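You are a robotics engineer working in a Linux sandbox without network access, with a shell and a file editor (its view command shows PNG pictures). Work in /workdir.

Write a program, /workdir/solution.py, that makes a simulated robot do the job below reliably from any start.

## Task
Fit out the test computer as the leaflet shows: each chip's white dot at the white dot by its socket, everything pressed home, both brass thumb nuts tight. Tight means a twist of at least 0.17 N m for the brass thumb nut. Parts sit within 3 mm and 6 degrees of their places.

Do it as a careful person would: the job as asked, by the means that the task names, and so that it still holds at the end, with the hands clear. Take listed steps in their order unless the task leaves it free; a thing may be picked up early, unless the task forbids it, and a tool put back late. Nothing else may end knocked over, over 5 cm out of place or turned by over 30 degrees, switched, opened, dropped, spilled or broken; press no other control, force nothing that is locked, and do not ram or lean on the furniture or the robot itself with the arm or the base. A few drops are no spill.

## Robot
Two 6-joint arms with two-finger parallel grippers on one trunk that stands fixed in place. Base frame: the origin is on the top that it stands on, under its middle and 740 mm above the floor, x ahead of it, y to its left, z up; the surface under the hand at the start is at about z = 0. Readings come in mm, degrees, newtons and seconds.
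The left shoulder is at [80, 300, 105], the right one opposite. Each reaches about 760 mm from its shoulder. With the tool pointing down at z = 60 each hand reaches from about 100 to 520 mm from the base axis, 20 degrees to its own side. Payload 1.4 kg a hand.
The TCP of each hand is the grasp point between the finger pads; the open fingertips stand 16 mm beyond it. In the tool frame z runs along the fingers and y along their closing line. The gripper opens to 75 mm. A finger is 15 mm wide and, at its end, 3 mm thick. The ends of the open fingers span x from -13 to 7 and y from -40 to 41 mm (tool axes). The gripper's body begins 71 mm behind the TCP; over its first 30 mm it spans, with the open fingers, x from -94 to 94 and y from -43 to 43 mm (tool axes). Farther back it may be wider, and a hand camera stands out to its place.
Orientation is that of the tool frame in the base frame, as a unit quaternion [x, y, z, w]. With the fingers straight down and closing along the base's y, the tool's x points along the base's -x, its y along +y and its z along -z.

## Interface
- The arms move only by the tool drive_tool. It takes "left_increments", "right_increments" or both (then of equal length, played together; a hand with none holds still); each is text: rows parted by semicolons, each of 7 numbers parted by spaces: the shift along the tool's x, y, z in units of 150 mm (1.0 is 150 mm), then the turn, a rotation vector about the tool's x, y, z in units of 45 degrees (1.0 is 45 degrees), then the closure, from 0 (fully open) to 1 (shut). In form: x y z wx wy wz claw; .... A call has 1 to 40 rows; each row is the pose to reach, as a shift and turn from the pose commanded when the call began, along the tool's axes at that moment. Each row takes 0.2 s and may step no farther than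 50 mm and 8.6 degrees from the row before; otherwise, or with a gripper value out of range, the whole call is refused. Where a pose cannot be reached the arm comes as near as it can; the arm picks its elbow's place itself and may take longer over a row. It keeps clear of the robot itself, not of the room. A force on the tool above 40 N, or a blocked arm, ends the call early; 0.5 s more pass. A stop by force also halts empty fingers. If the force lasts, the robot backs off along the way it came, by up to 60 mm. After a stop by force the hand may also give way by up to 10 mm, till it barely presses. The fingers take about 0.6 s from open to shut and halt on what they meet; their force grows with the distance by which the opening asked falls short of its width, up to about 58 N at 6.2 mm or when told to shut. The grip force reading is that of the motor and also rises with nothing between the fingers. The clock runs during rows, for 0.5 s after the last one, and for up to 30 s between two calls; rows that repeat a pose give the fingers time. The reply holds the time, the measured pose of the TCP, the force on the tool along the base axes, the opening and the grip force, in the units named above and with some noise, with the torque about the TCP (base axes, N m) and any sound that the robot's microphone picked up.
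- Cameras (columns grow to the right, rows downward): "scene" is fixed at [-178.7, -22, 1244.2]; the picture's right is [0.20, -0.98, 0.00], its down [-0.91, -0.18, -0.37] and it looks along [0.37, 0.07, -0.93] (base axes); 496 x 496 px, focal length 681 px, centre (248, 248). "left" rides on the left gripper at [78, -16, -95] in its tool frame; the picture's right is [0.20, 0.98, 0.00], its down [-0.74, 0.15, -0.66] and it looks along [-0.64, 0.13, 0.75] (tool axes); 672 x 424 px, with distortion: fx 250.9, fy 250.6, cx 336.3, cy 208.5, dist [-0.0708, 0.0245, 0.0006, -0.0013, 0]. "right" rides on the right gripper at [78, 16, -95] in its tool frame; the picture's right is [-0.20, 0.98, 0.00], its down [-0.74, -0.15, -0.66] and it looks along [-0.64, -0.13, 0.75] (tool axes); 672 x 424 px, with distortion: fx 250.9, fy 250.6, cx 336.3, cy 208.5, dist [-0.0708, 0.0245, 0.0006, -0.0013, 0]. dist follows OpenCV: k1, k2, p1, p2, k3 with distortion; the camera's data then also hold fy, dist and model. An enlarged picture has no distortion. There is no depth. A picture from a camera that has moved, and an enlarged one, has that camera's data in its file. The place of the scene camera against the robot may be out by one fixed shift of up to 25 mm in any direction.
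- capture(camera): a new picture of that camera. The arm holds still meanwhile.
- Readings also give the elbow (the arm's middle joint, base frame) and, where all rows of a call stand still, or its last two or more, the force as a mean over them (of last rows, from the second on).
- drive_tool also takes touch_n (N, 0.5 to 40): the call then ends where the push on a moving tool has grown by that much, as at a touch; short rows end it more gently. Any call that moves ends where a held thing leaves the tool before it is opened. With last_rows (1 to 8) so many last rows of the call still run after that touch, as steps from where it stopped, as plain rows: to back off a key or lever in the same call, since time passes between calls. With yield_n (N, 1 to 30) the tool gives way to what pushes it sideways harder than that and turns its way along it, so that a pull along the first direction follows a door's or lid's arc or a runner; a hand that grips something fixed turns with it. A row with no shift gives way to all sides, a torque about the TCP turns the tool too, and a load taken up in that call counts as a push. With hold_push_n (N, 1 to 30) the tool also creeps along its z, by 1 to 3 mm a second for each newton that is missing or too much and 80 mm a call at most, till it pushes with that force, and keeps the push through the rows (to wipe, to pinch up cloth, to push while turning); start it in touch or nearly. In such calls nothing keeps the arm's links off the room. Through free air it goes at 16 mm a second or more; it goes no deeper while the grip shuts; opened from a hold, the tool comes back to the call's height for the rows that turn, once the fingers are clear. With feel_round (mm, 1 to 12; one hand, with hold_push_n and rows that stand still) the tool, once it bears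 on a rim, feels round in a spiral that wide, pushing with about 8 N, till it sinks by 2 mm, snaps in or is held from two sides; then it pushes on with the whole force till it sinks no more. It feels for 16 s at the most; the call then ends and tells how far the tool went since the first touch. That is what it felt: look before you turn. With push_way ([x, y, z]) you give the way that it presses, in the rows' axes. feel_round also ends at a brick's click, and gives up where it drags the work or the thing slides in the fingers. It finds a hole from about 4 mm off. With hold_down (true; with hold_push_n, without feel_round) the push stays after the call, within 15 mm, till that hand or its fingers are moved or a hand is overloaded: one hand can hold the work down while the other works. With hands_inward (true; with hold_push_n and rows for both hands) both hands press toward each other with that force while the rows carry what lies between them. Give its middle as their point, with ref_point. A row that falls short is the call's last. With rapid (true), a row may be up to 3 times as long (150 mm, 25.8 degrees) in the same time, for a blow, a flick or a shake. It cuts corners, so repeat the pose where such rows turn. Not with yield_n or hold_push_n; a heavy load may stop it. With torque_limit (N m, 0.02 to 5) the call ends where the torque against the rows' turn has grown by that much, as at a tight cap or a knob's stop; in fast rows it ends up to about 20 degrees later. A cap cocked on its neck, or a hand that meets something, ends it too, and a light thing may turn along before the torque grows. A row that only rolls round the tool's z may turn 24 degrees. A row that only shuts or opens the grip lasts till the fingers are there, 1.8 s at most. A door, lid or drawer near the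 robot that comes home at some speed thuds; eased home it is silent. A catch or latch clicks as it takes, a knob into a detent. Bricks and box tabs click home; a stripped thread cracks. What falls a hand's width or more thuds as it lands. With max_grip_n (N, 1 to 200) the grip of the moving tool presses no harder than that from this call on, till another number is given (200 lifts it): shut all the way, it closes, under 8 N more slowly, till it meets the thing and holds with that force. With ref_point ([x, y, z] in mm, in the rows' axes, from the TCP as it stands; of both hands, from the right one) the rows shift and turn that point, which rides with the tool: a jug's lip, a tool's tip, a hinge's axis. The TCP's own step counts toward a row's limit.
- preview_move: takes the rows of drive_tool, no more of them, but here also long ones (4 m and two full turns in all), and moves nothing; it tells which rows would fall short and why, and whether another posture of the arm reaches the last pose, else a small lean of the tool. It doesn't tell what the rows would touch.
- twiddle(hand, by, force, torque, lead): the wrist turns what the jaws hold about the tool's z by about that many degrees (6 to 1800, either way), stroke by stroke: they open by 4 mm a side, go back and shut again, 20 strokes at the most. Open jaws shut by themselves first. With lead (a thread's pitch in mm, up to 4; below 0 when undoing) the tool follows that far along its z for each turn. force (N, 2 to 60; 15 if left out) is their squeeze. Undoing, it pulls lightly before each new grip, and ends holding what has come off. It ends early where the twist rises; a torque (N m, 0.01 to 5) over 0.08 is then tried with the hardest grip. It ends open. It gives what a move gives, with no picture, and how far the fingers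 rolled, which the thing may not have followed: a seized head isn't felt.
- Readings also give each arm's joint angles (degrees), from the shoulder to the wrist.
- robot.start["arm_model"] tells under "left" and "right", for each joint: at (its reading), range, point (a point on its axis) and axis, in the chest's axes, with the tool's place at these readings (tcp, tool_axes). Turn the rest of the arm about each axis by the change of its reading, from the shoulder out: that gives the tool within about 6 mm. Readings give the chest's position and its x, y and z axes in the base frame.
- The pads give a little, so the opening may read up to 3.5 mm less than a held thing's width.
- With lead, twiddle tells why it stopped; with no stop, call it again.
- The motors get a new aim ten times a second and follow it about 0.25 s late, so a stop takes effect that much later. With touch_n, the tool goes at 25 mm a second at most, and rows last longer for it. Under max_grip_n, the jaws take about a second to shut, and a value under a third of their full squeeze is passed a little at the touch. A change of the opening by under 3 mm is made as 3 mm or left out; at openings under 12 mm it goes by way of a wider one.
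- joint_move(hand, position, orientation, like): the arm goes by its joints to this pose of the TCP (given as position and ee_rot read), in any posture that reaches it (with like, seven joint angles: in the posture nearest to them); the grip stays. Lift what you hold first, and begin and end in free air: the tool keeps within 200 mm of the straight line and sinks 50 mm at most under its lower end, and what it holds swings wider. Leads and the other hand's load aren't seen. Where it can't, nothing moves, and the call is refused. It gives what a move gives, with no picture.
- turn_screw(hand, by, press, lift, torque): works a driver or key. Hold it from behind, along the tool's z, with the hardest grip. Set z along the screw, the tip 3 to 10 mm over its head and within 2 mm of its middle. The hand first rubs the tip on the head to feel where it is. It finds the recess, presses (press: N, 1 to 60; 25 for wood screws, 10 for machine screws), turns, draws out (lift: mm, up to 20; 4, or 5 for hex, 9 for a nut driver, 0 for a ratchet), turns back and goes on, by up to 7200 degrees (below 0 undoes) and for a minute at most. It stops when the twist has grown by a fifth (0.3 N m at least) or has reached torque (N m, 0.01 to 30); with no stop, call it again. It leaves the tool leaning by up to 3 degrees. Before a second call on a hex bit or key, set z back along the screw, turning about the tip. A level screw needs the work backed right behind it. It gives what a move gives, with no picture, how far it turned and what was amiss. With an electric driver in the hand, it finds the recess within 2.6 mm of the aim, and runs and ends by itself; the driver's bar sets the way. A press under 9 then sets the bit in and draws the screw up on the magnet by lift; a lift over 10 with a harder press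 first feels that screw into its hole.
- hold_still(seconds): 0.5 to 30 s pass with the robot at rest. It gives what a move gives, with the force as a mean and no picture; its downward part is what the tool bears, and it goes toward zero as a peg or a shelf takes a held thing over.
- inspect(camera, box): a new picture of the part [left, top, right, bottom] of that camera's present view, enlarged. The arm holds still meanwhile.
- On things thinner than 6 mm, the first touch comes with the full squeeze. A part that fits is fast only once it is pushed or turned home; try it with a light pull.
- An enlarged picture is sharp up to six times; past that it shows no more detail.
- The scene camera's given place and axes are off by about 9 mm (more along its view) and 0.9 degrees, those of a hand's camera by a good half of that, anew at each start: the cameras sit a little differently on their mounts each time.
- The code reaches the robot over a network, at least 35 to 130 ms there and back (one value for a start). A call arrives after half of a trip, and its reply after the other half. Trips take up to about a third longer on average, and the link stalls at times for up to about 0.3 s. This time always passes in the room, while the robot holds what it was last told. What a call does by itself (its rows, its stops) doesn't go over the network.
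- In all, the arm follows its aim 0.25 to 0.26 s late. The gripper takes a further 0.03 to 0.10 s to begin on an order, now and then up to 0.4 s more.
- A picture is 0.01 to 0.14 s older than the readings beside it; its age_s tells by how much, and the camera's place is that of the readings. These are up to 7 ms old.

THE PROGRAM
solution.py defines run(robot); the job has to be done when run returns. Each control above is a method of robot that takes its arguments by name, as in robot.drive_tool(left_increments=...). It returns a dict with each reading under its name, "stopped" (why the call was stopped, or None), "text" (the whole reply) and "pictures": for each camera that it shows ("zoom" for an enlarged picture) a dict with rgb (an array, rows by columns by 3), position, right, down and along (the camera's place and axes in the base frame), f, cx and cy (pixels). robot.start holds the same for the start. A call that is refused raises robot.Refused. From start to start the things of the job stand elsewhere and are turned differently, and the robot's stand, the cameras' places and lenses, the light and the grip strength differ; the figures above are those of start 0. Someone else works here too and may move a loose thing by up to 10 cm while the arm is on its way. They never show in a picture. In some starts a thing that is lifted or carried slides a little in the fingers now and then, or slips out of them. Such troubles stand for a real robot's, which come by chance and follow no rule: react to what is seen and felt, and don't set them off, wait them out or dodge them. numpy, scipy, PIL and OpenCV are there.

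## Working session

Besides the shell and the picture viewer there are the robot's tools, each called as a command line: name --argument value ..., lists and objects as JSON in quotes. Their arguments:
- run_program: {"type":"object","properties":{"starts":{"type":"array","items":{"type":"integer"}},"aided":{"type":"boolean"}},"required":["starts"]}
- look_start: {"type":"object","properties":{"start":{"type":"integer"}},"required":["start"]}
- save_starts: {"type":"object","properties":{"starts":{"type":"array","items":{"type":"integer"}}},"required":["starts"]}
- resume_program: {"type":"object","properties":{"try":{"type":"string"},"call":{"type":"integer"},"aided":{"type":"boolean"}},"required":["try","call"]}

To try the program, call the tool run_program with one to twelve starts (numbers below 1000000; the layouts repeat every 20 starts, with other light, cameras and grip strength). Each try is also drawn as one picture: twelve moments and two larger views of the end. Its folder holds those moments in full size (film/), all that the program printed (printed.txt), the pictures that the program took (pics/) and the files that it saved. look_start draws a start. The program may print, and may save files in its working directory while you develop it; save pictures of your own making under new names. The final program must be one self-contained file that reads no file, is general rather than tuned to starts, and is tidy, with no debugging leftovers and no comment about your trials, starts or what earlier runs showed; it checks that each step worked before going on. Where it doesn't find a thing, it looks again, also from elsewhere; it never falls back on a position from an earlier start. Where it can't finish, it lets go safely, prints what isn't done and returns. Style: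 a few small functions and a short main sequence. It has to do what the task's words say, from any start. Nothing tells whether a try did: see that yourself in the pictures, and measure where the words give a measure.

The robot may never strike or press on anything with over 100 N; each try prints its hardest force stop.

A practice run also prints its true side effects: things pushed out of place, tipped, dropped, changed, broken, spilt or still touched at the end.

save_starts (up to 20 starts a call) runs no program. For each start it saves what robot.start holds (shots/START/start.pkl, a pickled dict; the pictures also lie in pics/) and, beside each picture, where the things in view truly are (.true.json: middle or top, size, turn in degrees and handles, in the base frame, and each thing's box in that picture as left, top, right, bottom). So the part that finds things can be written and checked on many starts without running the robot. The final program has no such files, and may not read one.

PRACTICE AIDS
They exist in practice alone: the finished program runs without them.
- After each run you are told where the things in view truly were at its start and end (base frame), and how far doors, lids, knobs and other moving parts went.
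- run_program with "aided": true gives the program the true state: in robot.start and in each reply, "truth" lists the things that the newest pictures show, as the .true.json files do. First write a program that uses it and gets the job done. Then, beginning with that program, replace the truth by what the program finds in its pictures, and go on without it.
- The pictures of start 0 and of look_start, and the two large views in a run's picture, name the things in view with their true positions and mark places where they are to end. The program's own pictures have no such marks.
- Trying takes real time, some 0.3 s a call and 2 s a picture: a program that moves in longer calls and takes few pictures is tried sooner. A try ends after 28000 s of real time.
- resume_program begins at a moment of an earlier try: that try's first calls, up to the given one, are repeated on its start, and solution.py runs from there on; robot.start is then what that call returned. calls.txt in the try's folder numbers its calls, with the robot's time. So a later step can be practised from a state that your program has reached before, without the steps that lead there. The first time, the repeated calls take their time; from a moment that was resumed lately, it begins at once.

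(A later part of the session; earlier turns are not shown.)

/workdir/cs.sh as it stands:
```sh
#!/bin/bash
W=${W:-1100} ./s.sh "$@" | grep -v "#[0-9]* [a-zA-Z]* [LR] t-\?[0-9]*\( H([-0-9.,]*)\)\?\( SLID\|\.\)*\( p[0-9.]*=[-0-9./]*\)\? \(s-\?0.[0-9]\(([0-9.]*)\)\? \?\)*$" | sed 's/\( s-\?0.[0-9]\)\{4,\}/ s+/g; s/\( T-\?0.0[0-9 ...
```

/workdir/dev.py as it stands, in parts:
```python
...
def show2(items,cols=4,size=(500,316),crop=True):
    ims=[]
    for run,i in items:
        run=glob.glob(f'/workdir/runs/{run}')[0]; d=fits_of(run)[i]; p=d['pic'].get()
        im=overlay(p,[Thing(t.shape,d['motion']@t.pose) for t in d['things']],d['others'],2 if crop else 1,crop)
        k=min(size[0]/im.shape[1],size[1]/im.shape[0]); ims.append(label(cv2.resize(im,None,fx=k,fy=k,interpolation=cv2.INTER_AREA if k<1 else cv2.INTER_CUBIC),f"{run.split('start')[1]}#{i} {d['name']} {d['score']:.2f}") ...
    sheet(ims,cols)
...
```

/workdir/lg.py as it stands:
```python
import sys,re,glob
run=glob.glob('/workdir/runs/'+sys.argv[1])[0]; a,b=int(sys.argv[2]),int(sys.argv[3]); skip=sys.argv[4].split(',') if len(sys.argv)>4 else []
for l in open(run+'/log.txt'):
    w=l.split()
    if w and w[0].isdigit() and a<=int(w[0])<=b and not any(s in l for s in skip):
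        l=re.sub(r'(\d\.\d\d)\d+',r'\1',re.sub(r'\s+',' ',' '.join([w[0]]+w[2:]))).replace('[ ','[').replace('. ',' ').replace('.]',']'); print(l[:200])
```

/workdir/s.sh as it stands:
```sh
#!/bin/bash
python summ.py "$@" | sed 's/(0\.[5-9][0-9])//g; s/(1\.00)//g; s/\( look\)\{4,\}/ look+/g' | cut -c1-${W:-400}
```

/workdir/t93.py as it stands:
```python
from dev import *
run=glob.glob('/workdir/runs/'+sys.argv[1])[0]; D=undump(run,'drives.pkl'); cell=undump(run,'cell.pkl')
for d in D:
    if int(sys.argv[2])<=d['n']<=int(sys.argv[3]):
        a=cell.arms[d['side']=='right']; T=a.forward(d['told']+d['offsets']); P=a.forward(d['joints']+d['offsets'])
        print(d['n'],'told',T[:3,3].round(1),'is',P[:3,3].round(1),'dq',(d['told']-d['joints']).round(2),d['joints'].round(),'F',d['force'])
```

```bash
cd /workdir && W=500 ./cs.sh '080_*' | grep "==\|!!\|stopped"; python lg.py 080_start171 0 92 | cut -c1-200 | head -70
```

```text
== 080_start159
564 #11 memor !!@564 Trouble('no memory module is in sight') look L t-0 H(-0.2,0.1,-0.5)... p22=0.8/4.3 s0.2
== 080_start160
938 #17 thumb R t-30 !!@944 Lost('the thumb nut is not where it was') look look R t-30 D(-0.6,0.2) H(-1.8,1.5,-2.1)... p-4=5.7 strokeleft..29 s5.8 s5.3 s4.9 s4.3 s3.7 s3.1 s2.5 s1.9 s1.4 s0.8 T0+ s0.2 T0.23 T0.45 s0.1 T0.11 T0.39
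== 080_start161
== 080_start162
301 #5 fuse L t-0 !!@311 Lost('the fuse is not where it was') look look look L t-0 D(1.2,1.1) H(0.1,-0.3,-2.1) stood-110 H(-3.7,-2.7,-18.8) stood-68 H(-0.4,1.0,-2.8) stood-11 H(0.1,-0.6,0.7).. p20=0.1/5.1 s-0.0
669 #12 red L t-10 H(-0.9,0.0,-0.6).. <stopped in row 14 (left hand):@696> p26=0.6/6.0 s-0.5
== 080_start164
242 #4 clock L t-0... s2.9 s2.8 s2.9 !!@281 Trouble('the clock chip is not home') L t-0.... s-0.3
850 #16 thumb L t-38 !!@855 Lost('the thumb nut is not where it was') look look L t-30 D(-0.0,0.0) H(-2.0,2.3,-2.3)...... p-4=5.9 strokeleft..25 s5.9 s5.3 s4.9 s4.5 s3.9 s3.4 s2.9 s2.4 s1.9 s1.4 s0.9 T0+ s0.4 T0+ T0.10 s-0.0 T0.34 s-0.0 T0.29
== 080_start170
173 #2 ROM L t-0.. s3.3 s3.3 !!@217 Trouble('the ROM is not home') L t-0... s0.0
329 #5 fuse L(DRAG) t22 <None@331> !!@332 Trouble('the arm was stopped on its way') L(DRAG) t22 look look L(relay) t-10 D(2.1,1.6) D(-0.0,0.4) L t-0 D(2.1,1.5) D(0.4,0.2) H(-0.4,-0.4,6.6) stood-94 H(1.3,-2.4,7.5) stood-42 H(2.3,-0.4,5.6) stood-6 H(0.1,-0.6,-1.8)... p20=0.6/5.2 s-0.0 L t-0 H(-0.4,-0.5,-0.3).. p20=0.9/5.1 s0.3
490 #6 fuse L(relay) t-46 !!@497 Trouble('the fingers do not get round the fuse') L(DRAG) t0 look look L(relay) t-20 D(2.5,2.3) D(0.1,0.3) L t-0 D(1.5,0.9) H(-4.8,-0.8,-7.1)? stood-88 <stopped in row 4 (left hand): @571> !!@572 Lost('the fuse is not where it was') look look L t-0 D(2.1,0.7) H(-1.1,2.2,0.2) stood-88 !!@604 Lost('the board, tray or rack is not where it was') !!@618 Trouble('the board is not in sight') look look L(relay) t-15 !!@634 Lost('the fuse is not where it was') look look L 
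== 080_start171
== 080_start172
101 #0 proce L t-30.... <stopped in row 21 (left hand):@135> s-0.1
334 #6 fuse L(relay) t-10 L t-0 !!@353 Lost('the fuse is not where it was') look+ L t-0 D(1.8,1.8) D(0.2,-0.1) H(-1.3,-0.2,0.2)? stood-87 H(-0.6,-1.1,-3.0) stood-30 H(-1.1,-0.0,-4.7) stood-5 H(0.1,0.3,2.4).. p20=-0.0/5.2 s-0.1
639 #12 red R t-38 H(1.1,0.3,-0.6)... <stopped in row 19 (right hand)@670> p26=0.1/6.7 s-0.8
== 080_start174
257 #5 fuse L t-15 H(1.0,-4.8,1.9)? stood-70 <stopped in row 4 (left hand): @284> !!@285 Lost('the fuse is not where it was') look look L(relay) t10 D(1.2,0.4) L t-0 D(0.7,0.5) H(-1.1,-0.1,-0.1) stood-87 H(0.3,-1.1,-1.9) stood-29 H(-0.2,-0.2,-0.8).. p20=1.0/5.6 s-0.2 L t-0 H(0.2,-0.1,0.8) SLID.. p20=0.4/5.2 s-0.0
== 080_start175
439 #7 heat L(relay) t30 <None@445> !!@446 Trouble('the hand met something') L(DRAG) t14 look look L(DRAG) t-0 look look L t10 <None@491> !!@492 Trouble('the fingers do not get round the heat sink') L(DRAG) t-0 look look L t15 <None@517> !!@518 Trouble('the fingers do not get round the heat sink') L(DRAG) t-0 look look L t-0 <None@546> D(1.4,3.7) <None@551> D(-0.2,-1.1) <None@556> !!@557 Trouble('the arm was stopped on its way') L t-0 D(-1.0,0.2)... s-0.3
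== 080_start176
805 #15 clamp L t-15 !!@817 Lost('the clamp bar is not where it was') look look look R t-46 H(-0.8,0.0,-0.9).... p3.0=0.8/0.3 s0.5
== 080_start191
371 #6 fuse L(DRAG) t30 look look look L t-0 <None@401> D(3.1,6.4) <None@407> !!@408 Trouble('the hand met something') L(DRAG) t0 look look L t-0 D(2.3,1.7) D(0.2,0.4) H(-0.2,0.2,2.9) stood-85 H(-2.8,-1.2,-9.5) stood-34 H(-2.9,2.5,-4.5) stood-5 H(1.8,-3.0,-1.7).. p20=0.5/5.0 s-0.0
509 #7 heat L t-10 !!@512 Lost('the heat sink is not where it was') look+ L t-10 D(-0.9,-0.0).. s-0.6
798 #14 blue L t-20 H(0.1,-0.2,-0.1).. <stopped in row 13 (left hand):@824> p26=0.3/6.2 s-0.4
0 fit#0 find_board BOARD 0.47 n=395 [2.1 -0.6 -0 -0 0 2.4] 2.0s
0 fit#1 find_board BOARD 1.00 n=12 [-0.4 -0.5 -0 -0 -0 0 ] 0.0s
2 REPLY drive_tool {} | stopped in row 11 (left hand): the force on the tool passed its limit at 40 N (the readings are from after the stop); the commanded pose is now the measured one | left joints a
6 fit#2 find_board BOARD 0.05 n=566 [0.3 -11.3 -0.4 0.1 -0 -6.6] 2.5s
6 fit#3 find_board BOARD 0.03 n=440 [1.2 -2.4 0.6 0.8 0.3 -0.5] 1.7s
6 fit#4 find_board BOARD 0.07 n=319 [-21.1 -0.7 -28.8 -4.6 -4.2 8.5] 0.6s
6 fit#5 sight_board BOARD 0.13 n=319 [0.1 0.5 -0.1 -0 0 0.1] 0.4s
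9 fit#6 find_board BOARD 0.13 n=367 [3.9 0 12.2 -0.3 1 -1.3] 1.8s
9 fit#7 find_board BOARD 0.03 n=403 [8.1 -5.1 5.4 0.3 1.5 -3.1] 1.8s
9 fit#8 find_board BOARD 0.09 n=664 [-0.1 1.6 1.3 -0.9 3.2 -9 ] 3.4s
9 fit#9 sight_board BOARD 0.16 n=365 [1.7 0.6 2 0.3 -0.3 -0.1] 2.1s
12 fit#10 find_board BOARD 0.12 n=615 [2.4 3.3 4.3 -0.9 -0.3 0.4] 3.0s
12 fit#11 find_board BOARD 0.06 n=386 [3.4 9.2 8.5 -3.2 2 8.6] 1.6s
12 fit#12 find_board BOARD 0.03 n=330 [-3 0.8 -5.8 0.7 -1 -1.1] 2.2s
12 fit#13 sight_board BOARD 0.11 n=645 [2.1 -0.3 0.8 0 -0.2 -0.2] 4.0s
15 fit#14 find_board BOARD 0.11 n=479 [8.1 -0.9 12.7 1 -1.4 1 ] 1.5s
15 fit#15 find_board BOARD 0.03 n=328 [-1.1 -0.2 -0.6 0.1 -0.1 -0.4] 2.0s
15 fit#16 find_board BOARD 0.02 n=471 [-0.4 -4 -3.1 0.5 -0.5 1.2] 3.4s
15 fit#17 sight_board BOARD 0.14 n=529 [-0.4 -2.4 0.4 -0.3 -0 -0.3] 3.8s
18 fit#18 find_board BOARD 0.14 n=362 [5.8 0.4 14 -0.5 1.1 -2.1] 2.2s
18 fit#19 find_board BOARD 0.05 n=394 [7.7 -4.2 5.5 0.2 1.5 -2.8] 2.1s
18 fit#20 find_board BOARD 0.09 n=658 [0.7 1.4 2.1 -1.1 3.7 -10.2] 2.7s
18 fit#21 sight_board BOARD 0.15 n=360 [-0 0 0.4 -0 -0.1 -0 ] 2.4s
21 fit#22 find_board BOARD 0.13 n=361 [6.4 -0.4 12 -1.2 1.7 -2.2] 2.4s
21 fit#23 find_board BOARD 0.04 n=398 [6.9 -3.2 5.5 0.1 1.2 -2.2] 2.8s
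21 fit#24 find_board BOARD 0.08 n=658 [0 1.9 1.8 -1.1 3.8 -10.2] 3.4s
21 fit#25 sight_board BOARD 0.14 n=356 [0.6 -0.2 1.1 -0 -0.1 0 ] 1.9s
24 fit#26 find_board BOARD 0.12 n=364 [6.1 -0.3 11.9 -1.1 1.8 -1.9] 3.8s
24 fit#27 find_board BOARD 0.06 n=396 [8 -4.2 5.6 0.5 1.7 -3.3] 2.8s
24 fit#28 find_board BOARD 0.07 n=690 [-0.2 2.1 1.7 -1.1 3.8 -10.2] 6.5s
24 fit#29 sight_board BOARD 0.14 n=356 [0.5 -0.2 0.7 -0.1 -0.1 0 ] 2.6s
27 fit#30 find_board BOARD 0.16 n=359 [5.9 0.4 14.1 -0.3 1 -1.5] 2.5s
27 fit#31 find_board BOARD 0.06 n=399 [7.7 -4.3 5.5 -0.1 1.4 -2.8] 2.1s
27 fit#32 find_board BOARD 0.08 n=685 [-0.2 2.1 1.7 -1.1 3.8 -10.2] 2.6s
27 fit#33 sight_board BOARD 0.17 n=360 [-0.1 0 0.3 0 -0 -0 ] 2.5s
30 fit#34 find_board BOARD 0.14 n=380 [5.6 0.2 11.6 -0.9 1.7 -1.5] 3.0s
30 fit#35 find_board BOARD 0.04 n=414 [4.8 -4.9 1.1 0.6 0.6 -2.8] 2.5s
30 fit#36 find_board BOARD 0.09 n=706 [-0.4 4 3.7 -1.2 2.6 -7.2] 5.9s
30 fit#37 sight_board BOARD 0.15 n=362 [-0.1 -0 0.3 -0 -0 -0 ] 3.5s
33 fit#38 find_board BOARD 0.14 n=361 [5.9 1 13.7 -0 1.1 -1 ] 3.1s
33 fit#39 find_board BOARD 0.03 n=416 [4.6 -4.4 2.8 0.9 0.5 -2.8] 2.8s
33 fit#40 find_board BOARD 0.09 n=724 [-0.1 1.7 1.4 -0.9 3.2 -9 ] 6.3s
33 fit#41 sight_board BOARD 0.15 n=369 [0 0.1 0.2 0 -0 -0 ] 3.2s
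36 fit#42 find_board BOARD 0.13 n=359 [5.8 0.5 11.8 -0.8 1.6 -1.1] 3.1s
36 fit#43 find_board BOARD 0.03 n=400 [7 -3.7 5.5 0.1 1.2 -2.4] 3.2s
36 fit#44 find_board BOARD 0.07 n=687 [-0.1 1.4 1.3 -1 3.1 -8.8] 4.3s
36 fit#45 sight_board BOARD 0.15 n=361 [-0.1 -0.1 0.3 -0 -0 -0 ] 3.1s
39 fit#46 find_board BOARD 0.15 n=377 [6 0.2 12.6 -0.7 0.2 -1.3] 2.5s
39 fit#47 find_board BOARD 0.04 n=397 [7.2 -3.9 5.3 -0 1.3 -2.3] 2.1s
39 fit#48 find_board BOARD 0.08 n=664 [0.8 1.5 2.3 -1.2 3.7 -10.2] 4.4s
39 fit#49 sight_board BOARD 0.16 n=360 [0.4 0.1 0.8 0.1 -0.1 -0 ] 1.6s
42 fit#50 find_board BOARD 0.14 n=361 [6.5 0.5 11.4 -0.3 1.8 -0.5] 2.9s
42 fit#51 find_board BOARD 0.04 n=398 [6.8 -3 5.6 0.3 1.4 -2.5] 1.8s
42 fit#52 find_board BOARD 0.07 n=700 [-0.1 2.2 1.8 -1.1 3.8 -10.2] 2.1s
42 fit#53 sight_board BOARD 0.14 n=377 [0.1 -0.1 0.3 -0.1 -0 0 ] 1.8s
45 fit#54 find_board BOARD 0.13 n=365 [6.1 0.3 10.8 -0.9 1.2 -1 ] 3.0s
45 fit#55 find_board BOARD 0.04 n=400 [7.2 -3.9 5.4 -0.1 1.3 -2.3] 1.6s
45 fit#56 find_board BOARD 0.09 n=666 [-0.1 1.4 1.2 -1 3.2 -9 ] 3.1s
45 fit#57 sight_board BOARD 0.16 n=359 [0.6 0.1 0.9 0.1 -0.1 -0 ] 1.1s
48 fit#58 find_board BOARD 0.15 n=363 [6.3 1.4 12.9 0.3 1.2 -0.4] 2.1s
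48 fit#59 find_board BOARD 0.04 n=398 [7 -3.5 5.7 0.1 1.3 -2.5] 1.2s
48 fit#60 find_board BOARD 0.08 n=676 [-0.1 2.1 1.9 -1.2 3.8 -10.2] 2.4s
48 fit#61 sight_board BOARD 0.16 n=376 [0.1 0 0.1 0 -0 0 ] 2.5s
51 fit#62 find_board BOARD 0.14 n=360 [6.9 1.6 12.9 0.3 1 -0.3] 0.8s
51 fit#63 find_board BOARD 0.04 n=399 [7 -3.7 5.7 0.3 1.2 -2.7] 1.3s
51 fit#64 find_board BOARD 0.08 n=678 [-0.2 2.2 1.9 -1.1 3.7 -10.1] 1.3s
51 fit#65 sight_board BOARD 0.15 n=373 [0.1 0.1 0.1 0.1 -0 -0 ] 2.1s
54 fit#66 find_board BOARD 0.15 n=364 [7 1.7 12.8 0.4 1.1 -0.2] 1.0s
54 fit#67 find_board BOARD 0.03 n=419 [5.2 -4.8 2.6 0.7 0.7 -2.9] 0.9s
54 fit#68 find_board BOARD 0.09 n=692 [-0.2 1.6 1.4 -1 3.1 -8.8] 3.4s
```

View /workdir/runs/080_start171/film.png

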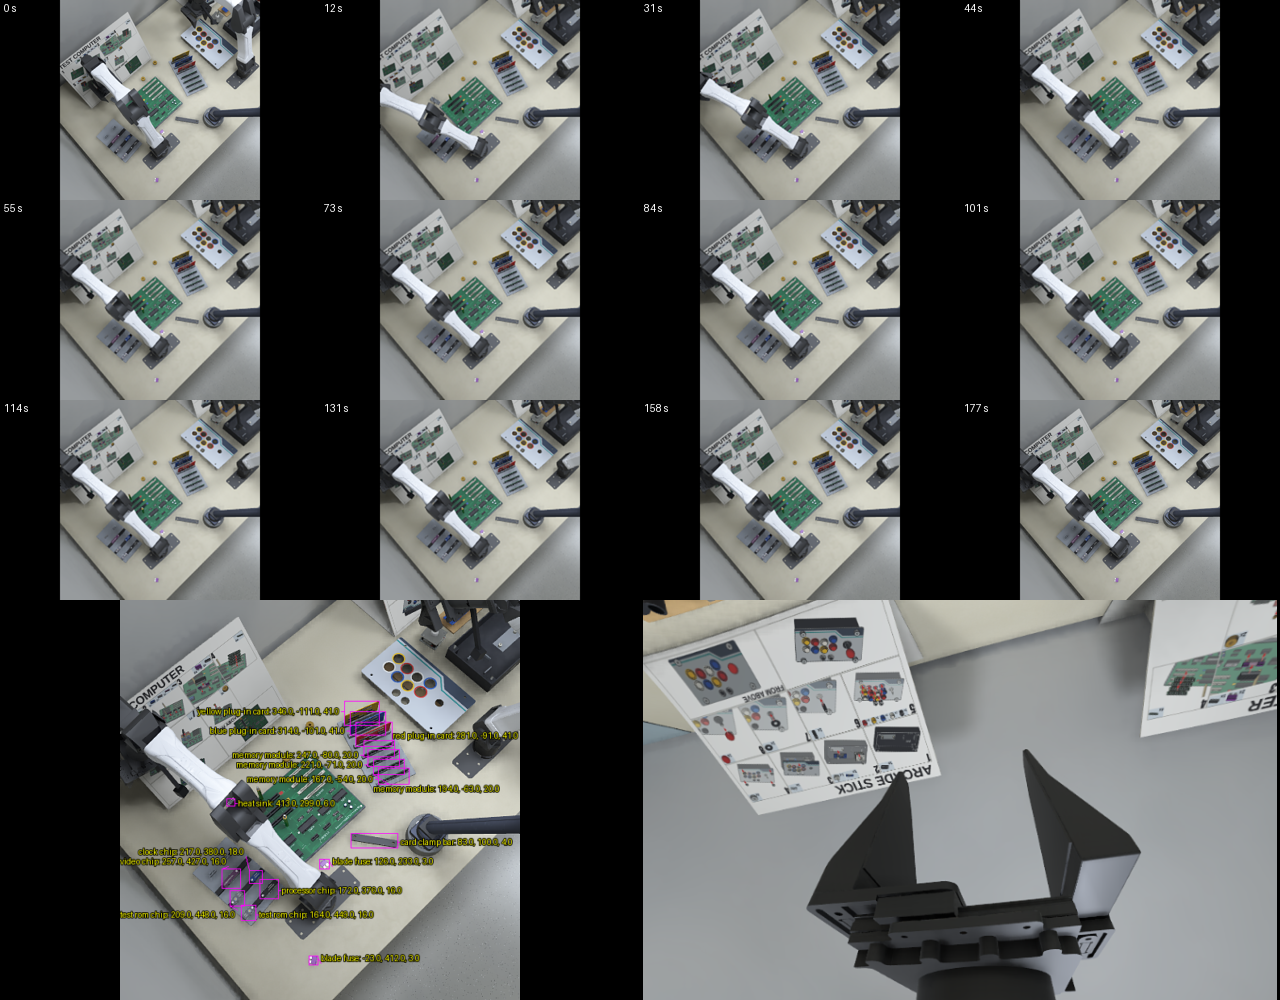

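View /workdir/runs/080_start170/film.png

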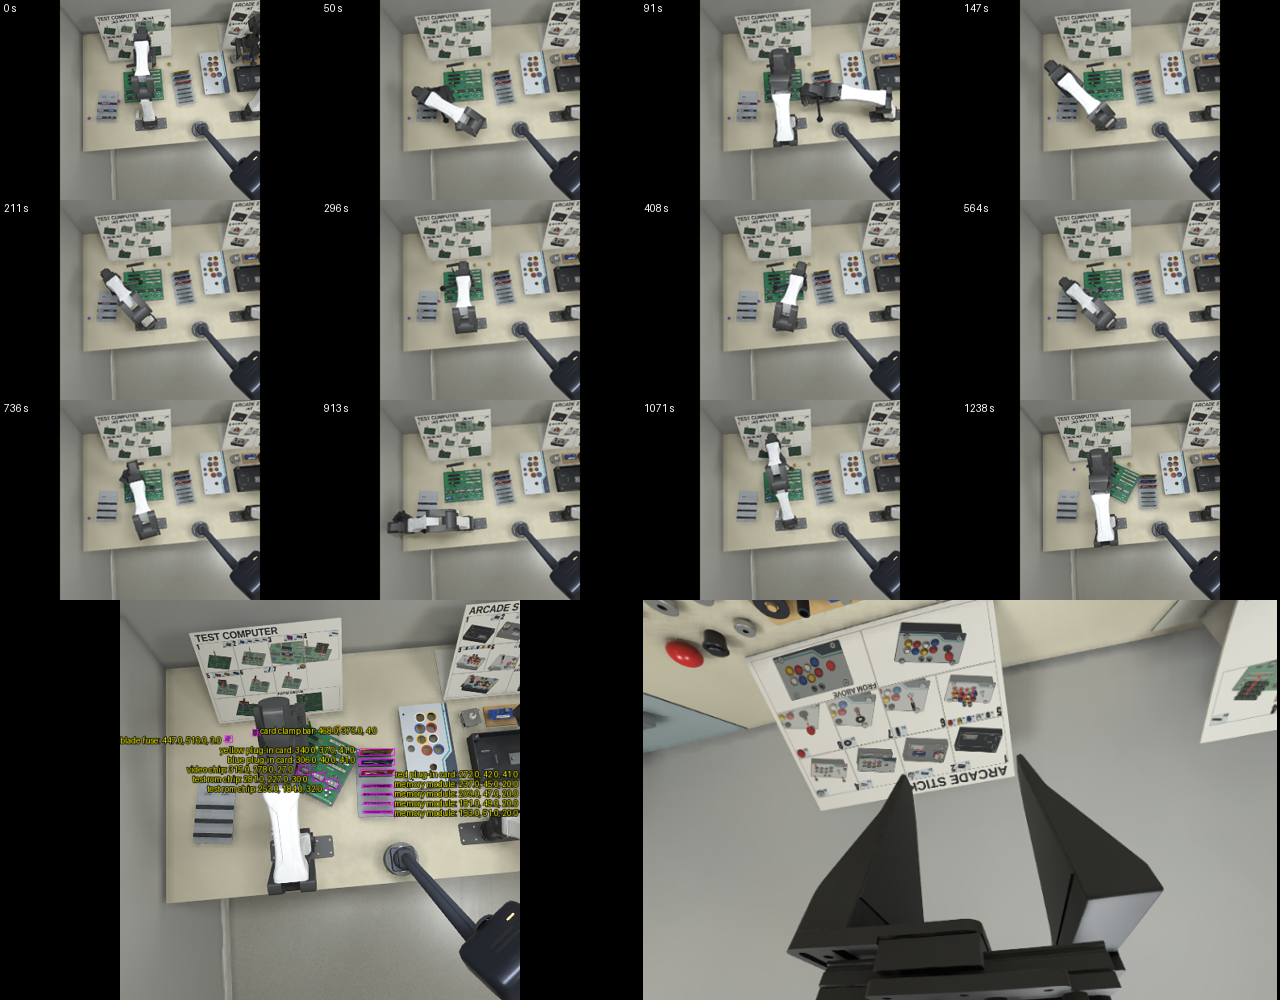

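```bash
cd /workdir && python lg.py 080_start170 548 622 | cut -c1-230; python t93.py 080_start170 566 573; python t93.py 080_start170 598 606
```

```text
550 fit#315 sight fuse 0.49 n=153 [-0.6 0.2 -0.1 0 -0 0.3] 0.5s
550 touched 1.51 [0.88 -0.89 -0.1 0.23 -0.47 -0.32] [3 1.5 6.9]
551 gripped [-0.2 -0 0.19 0 0.51 -0 ] 18.1
552 held [-8 -2 -1] tilt 90 est 0 w 18.1 F [0.9 0.1 -0.9]
553 held [1 -0 -0] tilt 104 est 101 w 18.3 F [-1 0.7 -0.4]
557 fit#316 show_held fuse 0.62 n=125 [1.6 -4.6 -3.7 -0.1 0.2 -0 ] 0.1s
557 fit#317 show_held FINGERS 0.83 n=89 [-0 0 0 -0 0 0] 0.4s
557 SHOWN 0.34 0.82 [-4.79 0.07 -0.75 -0.05 -7.1 -0.07]
557 fit#318 joint 0.35 n=182
557 fit#319 joint 0.35 n=182
557 stood -87.71 -6.26e-15 [([327.0, 57.0, 180.0], [175.0, 184.0], -122.0, 103)]
558 held [-12 4 -3] tilt 64 est 60 w 18.3 F [-0.9 -1.5 0.9]
559 fit#320 sight BOARD 0.72 n=456 [0.9 0.4 -0.3 -0.2 -0.4 -0.1] 0.2s
560 held [-12 6 -3] tilt 63 est 60 w 18.3 F [0.1 1.1 1.6]
561 held [-12 5 -3] tilt 63 est 60 w 18.3 F [-1.6 -0.4 -0.1]
562 held [-13 6 -4] tilt 63 est 60 w 18.3 F [0.4 0.6 1.7]
563 held [-13 6 -3] tilt 63 est 60 w 19.1 F [0.4 -0.2 0.7]
564 held [-10 3 -6] tilt 36 est 59 w 18.9 F [-0.3 -1.6 0.3]
564 wipe 6 [-11.98 1.39 -16.61] [-0.3 -1.6 0.3] 5.4 18.9 [([414.0, 376.0, 47.0], [37.0, 57.0], 27.0, 36)]
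565 held [-9 2 -7] tilt 21 est 59 w 18.9 F [0.6 -0.9 -1.3]
565 wipe 9 [-8.47 1.29 -14.8 ] [0.6 -0.9 -1.3] 4.7 18.9 [([413.0, 378.0, 48.0], [38.0, 58.0], 24.0, 21)]
566 held [-8 -0 -7] tilt 8 est 59 w 18.9 F [-0.6 -1.4 -0.2]
566 wipe 12 [-6.18 1.32 -13.32] [-0.6 -1.4 -0.2] 4.1 18.9 [([413.0, 378.0, 49.0], [39.0, 59.0], 26.0, 8)]
567 held [-7 -1 -8] tilt 2 est 59 w 18.7 F [-0.3 -1.7 -1.3]
567 wipe 15 [-4.4 1.52 -10.04] [-0.3 -1.7 -1.3] 4.3 18.7 [([413.0, 379.0, 52.0], [42.0, 62.0], 28.0, 2)]
568 held [-6 -2 -8] tilt 2 est 59 w 18.7 F [1.2 -3.1 -2.2]
568 wipe 18 [-4.32 2.05 -7.74] [1.2 -3.1 -2.2] 4.0 18.7 [([413.0, 378.0, 54.0], [45.0, 64.0], 28.0, 2)]
569 held [-7 -2 -7] tilt 2 est 58 w 18.7 F [2.3 -3.2 -1.7]
569 wipe 21 [-3.97 2.58 -4.25] [2.3 -3.2 -1.7] 3.7 18.7 [([412.0, 378.0, 58.0], [48.0, 68.0], 29.0, 2)]
570 held [-6 -2 -7] tilt 2 est 58 w 18.7 F [2.9 -3.5 -1.5]
570 wipe 24 [-3.53 3.19 -1.23] [2.9 -3.5 -1.5] 3.7 18.7 [([412.0, 378.0, 61.0], [51.0, 70.0], 30.0, 2)]
571 REPLY drive_tool {} | stopped in row 4 (left hand): the held thing left the tool; the commanded pose is now the measured one | left joints allow a turn about the tool's z of: [210.0, -30.0]
572 TROUBLE Lost('the fuse is not where it was')
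576 LOOKOUT left [-40 0 90 83 70 100]
577 fit#321 search BOARD 0.64 n=481 [1.9 1.7 0 0.2 -0.3 -0.1] 0.4s
578 fit#322 fit_loose LYING_FUSE 0.17 n=92 [-6.5 4.3 -0.6 -0.2 4.8 -1.5] 0.6s
578 fit#323 fit_loose LYING_FUSE 0.12 n=87 [2.8 -0.9 0.4 1.7 -0.6 0.1] 0.5s
578 score fuse [np.float64(0.17), np.float64(0.12)] [382.86 374.68 24.62 0.95 4.74 27.1 ]
578 candidate 0.52 [443.24 318.21 2.25] -1
579 fit#324 fit_loose LYING_FUSE 0.76 n=127 [-1.4 -0.9 1.2 1.5 8 -4.1] 0.3s
579 fit#325 fit_loose LYING_FUSE 0.76 n=158 [-1.1 -0.8 0.2 3.6 8.9 -3.8] 0.3s
579 fit#326 fit_loose LYING_FUSE 0.50 n=130 [1.1 0.5 -2.1 8.1 -3.4 -4.2] 0.2s
579 fit#327 fit_loose LYING_FUSE 0.51 n=118 [1.2 1.5 -0.8 12 -5.1 -4.8] 0.2s
579 score fuse [np.float64(0.76), np.float64(0.51)] [446.14 320.54 0.95 -9.34 5.44 -145.16]
579 FOUND fuse loose [445.5 321.38 4.2 -9.34 5.44 -145.16]
580 LOOKOUT left [0 15 90 60 110 100]
581 fit#328 search BOARD 0.82 n=616 [1.6 0 -1.6 -0.2 -0.4 -0.3] 0.1s
582 fit#329 fit_loose LYING_FUSE 0.69 n=160 [2.4 -3.4 -3.2 -0.1 -0.1 -0.1] 0.2s
582 fit#330 fit_loose LYING_FUSE 0.79 n=146 [2 -2.7 -3.2 -7.4 -5.2 0.2] 0.2s
582 fit#331 fit_loose LYING_FUSE 0.39 n=175 [3.6 -0.7 -6.7 -0 -0.3 -0.3] 0.4s
582 fit#332 fit_loose LYING_FUSE 0.49 n=134 [3.2 -0.2 -6.4 -3.3 -9.4 1.6] 0.2s
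582 score fuse [np.float64(0.69), np.float64(0.39)] [447.93 318.43 3.31 0.06 -0.17 -145.3 ]
582 CONFIRMED fuse False [447.36 319.83 0.56 0.06 -0.17 -145.3 ]
582 MOVE fuse left True grip 8.68 [447.36 319.83 0.56 0.06 -0.17 -145.3 ] [-200.15 -6.66] tilt -1.40e-14 [-1 0 16.3]
585 fit#333 sight fuse 0.74 n=112 [-1.6 -0.4 -1 -0.4 -0.1 -1.5] 0.2s
587 fit#334 sight fuse 0.77 n=147 [0.4 -0.2 -1 -0.3 0.3 0 ] 0.2s
594 fit#335 sight fuse 0.64 n=147 [-0.4 -1.8 -0.1 -0 0.1 -1 ] 0.2s
594 touched 2.08 [0.65 -0.9 -0.76 0.07 -0.04 0.88] [2.6 0.7 5.9]
595 gripped [-0.82 0 1.23 0 -0.17 -0 ] 17.8
596 held [-6 3 -2] tilt 89 est 1 w 17.8 F [-5.8 -0.7 -8.1]
597 held [-3 1 -1] tilt 76 est 77 w 17.8 F [-1.8 1.5 -1.7]
601 fit#336 show_held fuse 0.58 n=136 [2.9 -2.8 -4.9 1.1 0.2 -0.2] 0.4s
601 fit#337 show_held FINGERS 0.83 n=59 [0.1 -0.1 0.3 -0.3 -0.3 0 ] 0.3s
601 SHOWN 0.62 0.82 [-1.13 -0.24 2.16 0.08 0.24 -0.2 ]
601 fit#338 joint 0.63 n=196
601 fit#339 joint 0.63 n=196
601 stood -87.60 5.19e-15 [([311.0, 84.0, 165.0], [160.0, 170.0], -129.0, 76)]
602 held [-9 1 1] tilt 59 est 60 w 17.8 F [-1.2 0.7 -0.6]
603 fit#340 sight BOARD 0.04 n=617 [-1.8 -0.1 -1.7 0 0.1 -0 ] 2.0s
604 fit#341 sight BOARD 0.06 n=535 [16.3 -9.6 2.4 -0.2 -0.1 -0.2] 1.2s
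604 TROUBLE Lost('the board, tray or rack is not where it was')
605 held [-9 1 1] tilt 59 est 60 w 17.8 F [-0.5 -0.9 -1.1]
607 held [-8 1 1] tilt 79 est 80 w 17.8 F [0.3 0.4 -1.1]
608 fit#342 find_board BOARD 0.34 n=576 [8 2.1 2.8 -0.2 0 2.1] 0.9s
608 fit#343 find_board BOARD 0.10 n=690 [6.1 1.5 0.2 -0 0.1 1.2] 1.8s
608 fit#344 find_board BOARD 0.06 n=749 [-1.1 -2.6 0.1 -0 -0 -4 ] 1.8s
609 held [-8 2 1] tilt 93 est 94 w 17.8 F [1.2 0.8 1 ]
610 fit#345 find_board BOARD 0.40 n=649 [8.2 10.2 2.4 -0.2 -0.4 -0.6] 1.5s
610 fit#346 find_board BOARD 0.32 n=141 [-8 -3.4 -0.2 -0 0.1 6.2] 0.2s
610 fit#347 find_board BOARD 0.08 n=582 [-7.1 1.6 -1.9 0.1 -0.1 -8.1] 1.5s
611 held [-9 2 1] tilt 94 est 95 w 17.8 F [-1.1 1.3 0.9]
612 fit#348 find_board BOARD 0.41 n=681 [5.3 13.6 1.9 -0.3 -0.2 -2.8] 1.3s
612 fit#349 find_board BOARD 0.07 n=745 [-3.4 1.8 -0.1 -0 -0 4.3] 1.1s
612 fit#350 find_board BOARD 0.16 n=545 [3.5 -1.7 1.4 0.2 -0.1 -0.3] 1.0s
613 held [-9 1 -0] tilt 107 est 108 w 17.8 F [0.6 -0.6 1.4]
614 fit#351 find_board BOARD 0.42 n=676 [0.9 0.5 2.1 -0 -0.2 0.3] 2.1s
614 fit#352 find_board BOARD 0.17 n=277 [-11.5 2.7 -1.2 -0.2 -0.3 6.4] 0.4s
614 fit#353 find_board BOARD 0.00 n=0 [0 0 0 0 0 0] 0.3s
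615 held [-9 2 1] tilt 109 est 110 w 17.8 F [-2.5 -1.2 -3.8]
616 fit#354 find_board BOARD 0.38 n=592 [-0.1 4.3 1.2 -0.1 -0.1 3.5] 1.4s
616 fit#355 find_board BOARD 0.45 n=504 [1.4 -5 -0.1 0 0 1.9] 0.4s
616 fit#356 find_board BOARD 0.09 n=762 [-0.6 0.8 -0.2 0 -0.1 -0 ] 0.8s
617 held [-9 2 1] tilt 108 est 108 w 17.8 F [0.6 0.8 1.6]
618 fit#357 find_board BOARD 0.44 n=659 [3.7 4.2 2.9 -0 -0.3 3.9] 1.2s
618 fit#358 find_board BOARD 0.34 n=128 [-0.9 -6.3 0.6 0.2 -0.1 -0.5] 0.4s
618 fit#359 find_board BOARD 0.05 n=620 [2.2 -0.5 0.1 0 -0 -3.6] 0.9s
618 TROUBLE Trouble('the board is not in sight')
619 held [-9 1 1] tilt 107 est 108 w 17.8 F [-0.4 -0.9 -2.1]
621 held [-12 -0 -2] tilt 45 est 45 w 17.8 F [-0.6 0.8 0.9]
622 held [-11 -0 -1] tilt 45 est 45 w 17.8 F [-2.3 -0.8 0.1]
566 told [420.7 382.3  74.7] is [420.7 378.6  72. ] dq [-0.36 -0.31 -0.45  0.33  0.46 -0.06] [-32.  21. 102.  60.  60.  87.] F [-0.6 -1.4 -0.2]
567 told [419.2 384.9  77.7] is [419.7 380.1  75.2] dq [-0.53 -0.39 -0.31  0.18  0.51 -0.05] [-32.  21. 101.  61.  60.  87.] F [-0.3 -1.7 -1.3]
568 told [417.7 387.5  80.7] is [419.2 380.1  77.5] dq [-0.87 -0.45 -0.54  0.49  0.81 -0.22] [-32.  21. 100.  62.  60.  86.] F [ 1.2 -3.1 -2.2]
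569 told [416.1 390.2  83.7] is [418.5 380.4  80.9] dq [-1.14 -0.59 -0.44  0.35  1.19 -0.2 ] [-33.  21. 100.  63.  59.  86.] F [ 2.3 -3.2 -1.7]
570 told [414.6 392.8  86.6] is [417.6 380.8  83.9] dq [-1.31 -0.57 -0.75  0.61  1.76 -0.37] [-33.  21. 100.  63.  59.  85.] F [ 2.9 -3.5 -1.5]
573 told [413.3 392.2  87.4] is [413.4 392.5  87.5] dq [ 0.02  0.06 -0.03  0.07 -0.05 -0.  ] [-34.  21.  98.  65.  60.  85.] F [0.1 0.1 0.4]
599 told [ 226.7 -133.3  292.7] is [ 227.2 -130.2  293.3] dq [ 0.55 -0.51  0.43  0.09  0.29  0.43] [-46. -20.  84.  78.  90.  -0.] F [ 0.4 -1.4  0.5]
601 told [ 325.1 -300.   310. ] is [ 322.9 -295.3  310.4] dq [ 1.62 -0.22  0.63 -0.98  1.15  0.82] [ -2. -20.  84.  71.  90.  -1.] F [1.4 0.3 4.1]
602 told [344.6 383.7  75.1] is [345.4 380.8  75.5] dq [-0.49 -0.13  0.25 -0.25 -0.02 -0.77] [-19.  -8. 125.  38.  80. -17.] F [-1.2  0.7 -0.6]
605 told [344.4 383.7 100.1] is [345.2 383.2  98.7] dq [-0.16 -0.42  0.11  0.04 -0.11 -0.29] [-20.  -9. 120.  44.  80. -18.] F [-0.5 -0.9 -1.1]
```

```bash
cd /workdir && sed -n 1,135p src/i_seat.py
```

```text
# ---------------------------------------------------------------- seating

NUDGES = [(0, 0), (0, 0), (0.9, 0), (-0.9, 0), (1.8, 0), (-1.8, 0), (0, 0.6), (0, -0.6)]


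def see_board(cell, arm, seat):
    """An enlarged picture of a seat; where the board does not show well in it, a wider one."""
    def around(span):
        return carry(seat, list(itertools.product((-span, span), (10 - span, span - 10), (0, PCB - seat[2, 3]))))

    with contextlib.suppress(Lost):
        return sight(cell, arm, cell.board, around(40))
    expected = arm.drift @ seat
    sight(cell, arm, cell.board, around(120), (12, 12, 3, 1, 1, 4))
    if norm(gap(expected, arm.drift @ seat) * (1, 1, 0, 0, 0, 3)) > 7:
        raise Lost(cell.board)
    return sight(cell, arm, cell.board, around(40), least=0.3)


def swing_fuse(cell, arm, angle):
    """Swings the held fuse between the pads: held lightly, it is wiped up along a post."""
    cost, wall, way, hold = wipe(cell, arm, cell.relief(), inv(arm.held.in_hand), angle)
    if cost == np.inf:
        raise Trouble("there is no room to stand the fuse up")
    cell.travel(arm, arm.inverse(wall @ way[0] @ hold))
    see_board(cell, arm, wall)
    arm.settle(wall @ way[1] @ hold, within=1)
    arm.grip(0, 3)
    side, reach, aways = np.sign(angle), abs(way[1, 0, 3]) - 4, []
    for push in range(6, 45, 3):
        arm.follow([wall @ flat(side * (reach - push), 0, min(push - 24, 8)) @ hold])
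        aways.append(side * (inv(wall) @ arm.tool @ inv(hold))[0, 3])
        log("wipe", push, (inv(wall) @ arm.tool @ inv(hold))[:3, 3], arm.force, arm.reply[arm.side + "_grasp_force"], arm.width, [t for t in truth("fuse") if t[1][0] > 30])
        if aways[-1] < 0.5 or sum(away < 2.5 for away in aways) > 2:
            break
    arm.grip(0, 50)
    arm.held.in_hand = inv(hold)
    arm.follow([wall @ way[3] @ hold])


def stand_up(cell, arm, seat, tilt):
    """Turns a fuse that was picked up lying till it can go into its seat, at best from fingers with this tilt."""
    part, way = arm.held, np.array([[raised(seat, height) for height in (0, 9, 20)]])
    part.kind, part.in_hand = FUSE, part.in_hand @ LIE
    for attempt in range(5):
        show_held(cell, arm, 25 if attempt else 5)
        angle = lean(inv(part.in_hand))
        log("stood", angle - tilt, tilt, [t for t in truth("fuse") if t[1][0] > 30])
        if abs(angle - tilt) < 6 + 2 * attempt or (abs(angle) < 33 and hurdle(arm, way @ inv(part.in_hand), cell.relief(), FUSE.width + 6) < 4):
            return
        swing_fuse(cell, arm, angle - tilt)
    raise Trouble("the fuse can't be stood up")


def hover(cell, arm, seat):
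    if arm.held.kind not in (*CHIPS, SINK):
        show_held(cell, arm)
    cell.travel(arm, arm.inverse(raised(seat, arm.held.kind.depth + 14) @ inv(arm.held.in_hand)))


def line_up(cell, arm, goal):
    """Brings the held part to this pose by sight."""
    part = arm.held
    for within in (0.7, 0.7, 0.8, 0.9, 1.1, 1.5, 2.5):
        see_held(cell, arm, see_board(cell, arm, goal))
        feet = corners_of(part)[::2]
        miss = carry(goal @ inv(part.pose), feet) - feet
        log("miss", gap(part.pose, goal), "in hand", gap(arm.tool @ part.in_hand, part.pose))
        if norm(miss * (1, 1, 0.25), axis=1).max() < within:
            return
        arm.settle(goal @ inv(part.pose) @ arm.tool, carry(inv(arm.tool), feet), 0.55, 4)
    raise Trouble(f"the {part.kind.name} can't be lined up")


def proud(part, seat):
    """How far the higher end of a part stands out of its seat."""
    ends = part.shape.bounds[0, :, :1] * (1, 0, 0)
    return carry(inv(seat) @ part.pose, ends)[:, 2].max()


def push_in(cell, arm, seat, force):
    """Lets the held part down and pushes. Tells whether it went in: it then sinks under the push, and is seen to be down
    or stays under a light pull. One that did not is left raised."""
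    part, kind = arm.held, arm.held.kind
    arm.slide((0, 0, -proud(part, seat) - 2), 2)
    landed = arm.tool[2, 3]
    arm.press(force, part.in_hand[:3, 3])
    if kind.depth < 3:
        return True
    for more in (6, 10):
        if landed - arm.tool[2, 3] > 1.5:
            arm.press(kind.push + more, part.in_hand[:3, 3])
        sunk = landed - arm.tool[2, 3]
        see_held(cell, arm, see_board(cell, arm, seat))
        log("pushed", force, proud(part, seat), sunk, gap(seat, part.pose), arm.force)
        if proud(part, seat) < kind.home + 1.5 and (sunk > 0.45 * kind.depth or kind is BAR):
            return True
        if sunk < 2 or kind is BAR:
            break
    return not arm.pull(kind.depth + 8) and sunk > 0.6 * kind.depth


def insert(cell, arm, seat):
    """Puts the held part into its seat. Where it lands on the rim, it is tried a little beside, and a little harder."""
    kind = arm.held.kind
    for attempt, nudge in enumerate(NUDGES):
        hover(cell, arm, seat)
        line_up(cell, arm, pose(arm.tool[:3, :2] @ nudge) @ raised(seat, kind.depth + 4.5))
        if push_in(cell, arm, seat, kind.push + 4 * (attempt > 0)):
            return
    raise Trouble(f"the {kind.name} does not go in")


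def start_nut(cell, arm, seat):
    """Sets the held nut on its stud and gives it a first turn, till it stays there under a light pull."""
    nut, yaws = arm.held, np.arange(0, -91, -7.5)
    for nudge in (0, 0, 1.5, -1.5, 3, -3):
        hover(cell, arm, seat)
        line_up(cell, arm, seat @ flat(nudge, 0, NUT.depth + 4.5))
        tools = np.array([seat @ flat(nudge, 0, NUT.depth - 1, yaw) @ inv(nut.pose) @ arm.tool for yaw in yaws])
        arm.slide((0, 0, NUT.depth - 1 - proud(nut, seat)), 2)
        arm.follow(tools, 4)
        log("turned", gap(tools[-1], arm.tool), arm.force, truth("nut"))
        arm.follow(raised(tools[-1:], 11))
        see_held(cell, arm, see_board(cell, arm, seat))
        log("pushed", -4, proud(nut, seat), gap(seat, nut.pose), truth("nut"))
        if proud(nut, seat) < NUT.depth + 1:
            arm.follow(tools[-1:])
            return
        arm.follow(raised(tools[::-1], 11))
    raise Trouble("the thumb nut does not take")
```

```bash
cd /workdir && python t93.py 080_start170 582 598; python -c "
from dev import *
show2([('080_start170',328),('080_start170',333),('080_start170',334),('080_start170',335),('080_start170',345),('080_start170',351)],2,(640,404),crop=False)"
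```

```text
583 told [471.3 316.  119.9] is [473.5 314.3 116.8] dq [-0.22 -0.67  0.22  0.23  0.06 -0.14] [ -1.  16.  90.  61. 108.  99.] F [-2.4  0.2 -0.5]
584 told [448.2 320.4  76.9] is [448.  319.6  78.1] dq [-0.24  0.15  0.07 -0.14 -0.34 -0.25] [-7. 36. 69. 77. 89. 28.] F [-2.1  0.  -1. ]
586 told [445.9 319.7  24.6] is [446.5 319.7  27.2] dq [ 0.04  0.2   0.29 -0.28  0.16  0.25] [-7. 37. 79. 66. 88. 26.] F [-0.1 -0.6 -0.7]
588 told [446.5 319.9  17. ] is [446.4 319.8  19.2] dq [ 0.03  0.11  0.32 -0.46  0.1   0.12] [-7. 38. 79. 65. 88. 26.] F [-1.9  0.4 -0.6]
589 told [446.9 320.   17.4] is [448.  321.2  20. ] dq [0.15 0.36 0.1  0.04 0.03 0.21] [-7. 37. 79. 65. 88. 26.] F [0.  0.5 0.6]
590 told [446.4 319.3  17.3] is [446.5 319.2  19.6] dq [-0.02  0.5  -0.22  0.12  0.02  0.12] [-7. 37. 79. 65. 88. 26.] F [-2.8 -1.2  0.1]
591 told [446.8 319.8  17.4] is [448.5 319.2  21.4] dq [ 0.04  0.44  0.27 -0.08  0.42  0.11] [-7. 38. 79. 65. 87. 26.] F [-0.1 -0.3  0.9]
592 told [445.9 320.3  16.5] is [446.4 319.6  18.2] dq [-0.01  0.13  0.18 -0.17  0.28  0.18] [-7. 38. 79. 65. 88. 26.] F [-2.5  0.2  0. ]
593 told [445.9 320.4   5.5] is [446.8 319.3  16.1] dq [-0.07  0.81  1.18 -1.62  0.24  0.11] [-7. 38. 80. 65. 88. 26.] F [2.6 0.7 5.9]
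595 told [445.9 320.4   5.5] is [445.7 321.1  15.6] dq [ 0.06  1.06  0.7  -1.34 -0.11  0.1 ] [-7. 38. 80. 64. 88. 26.] F [2.1 0.8 5. ]
596 told [445.8 320.3  31.5] is [444.2 321.2  18. ] dq [ 0.04 -0.47 -2.37  2.66 -0.24  0.08] [-7. 38. 79. 66. 88. 26.] F [-5.8 -0.7 -8.1]
597 told [320.8  77.9 181.5] is [320.   77.9 180.7] dq [ 0.02 -0.14 -0.02 -0.18  0.17 -0.15] [40. 17. 72. 82. 89. -1.] F [-1.8  1.5 -1.7]
```

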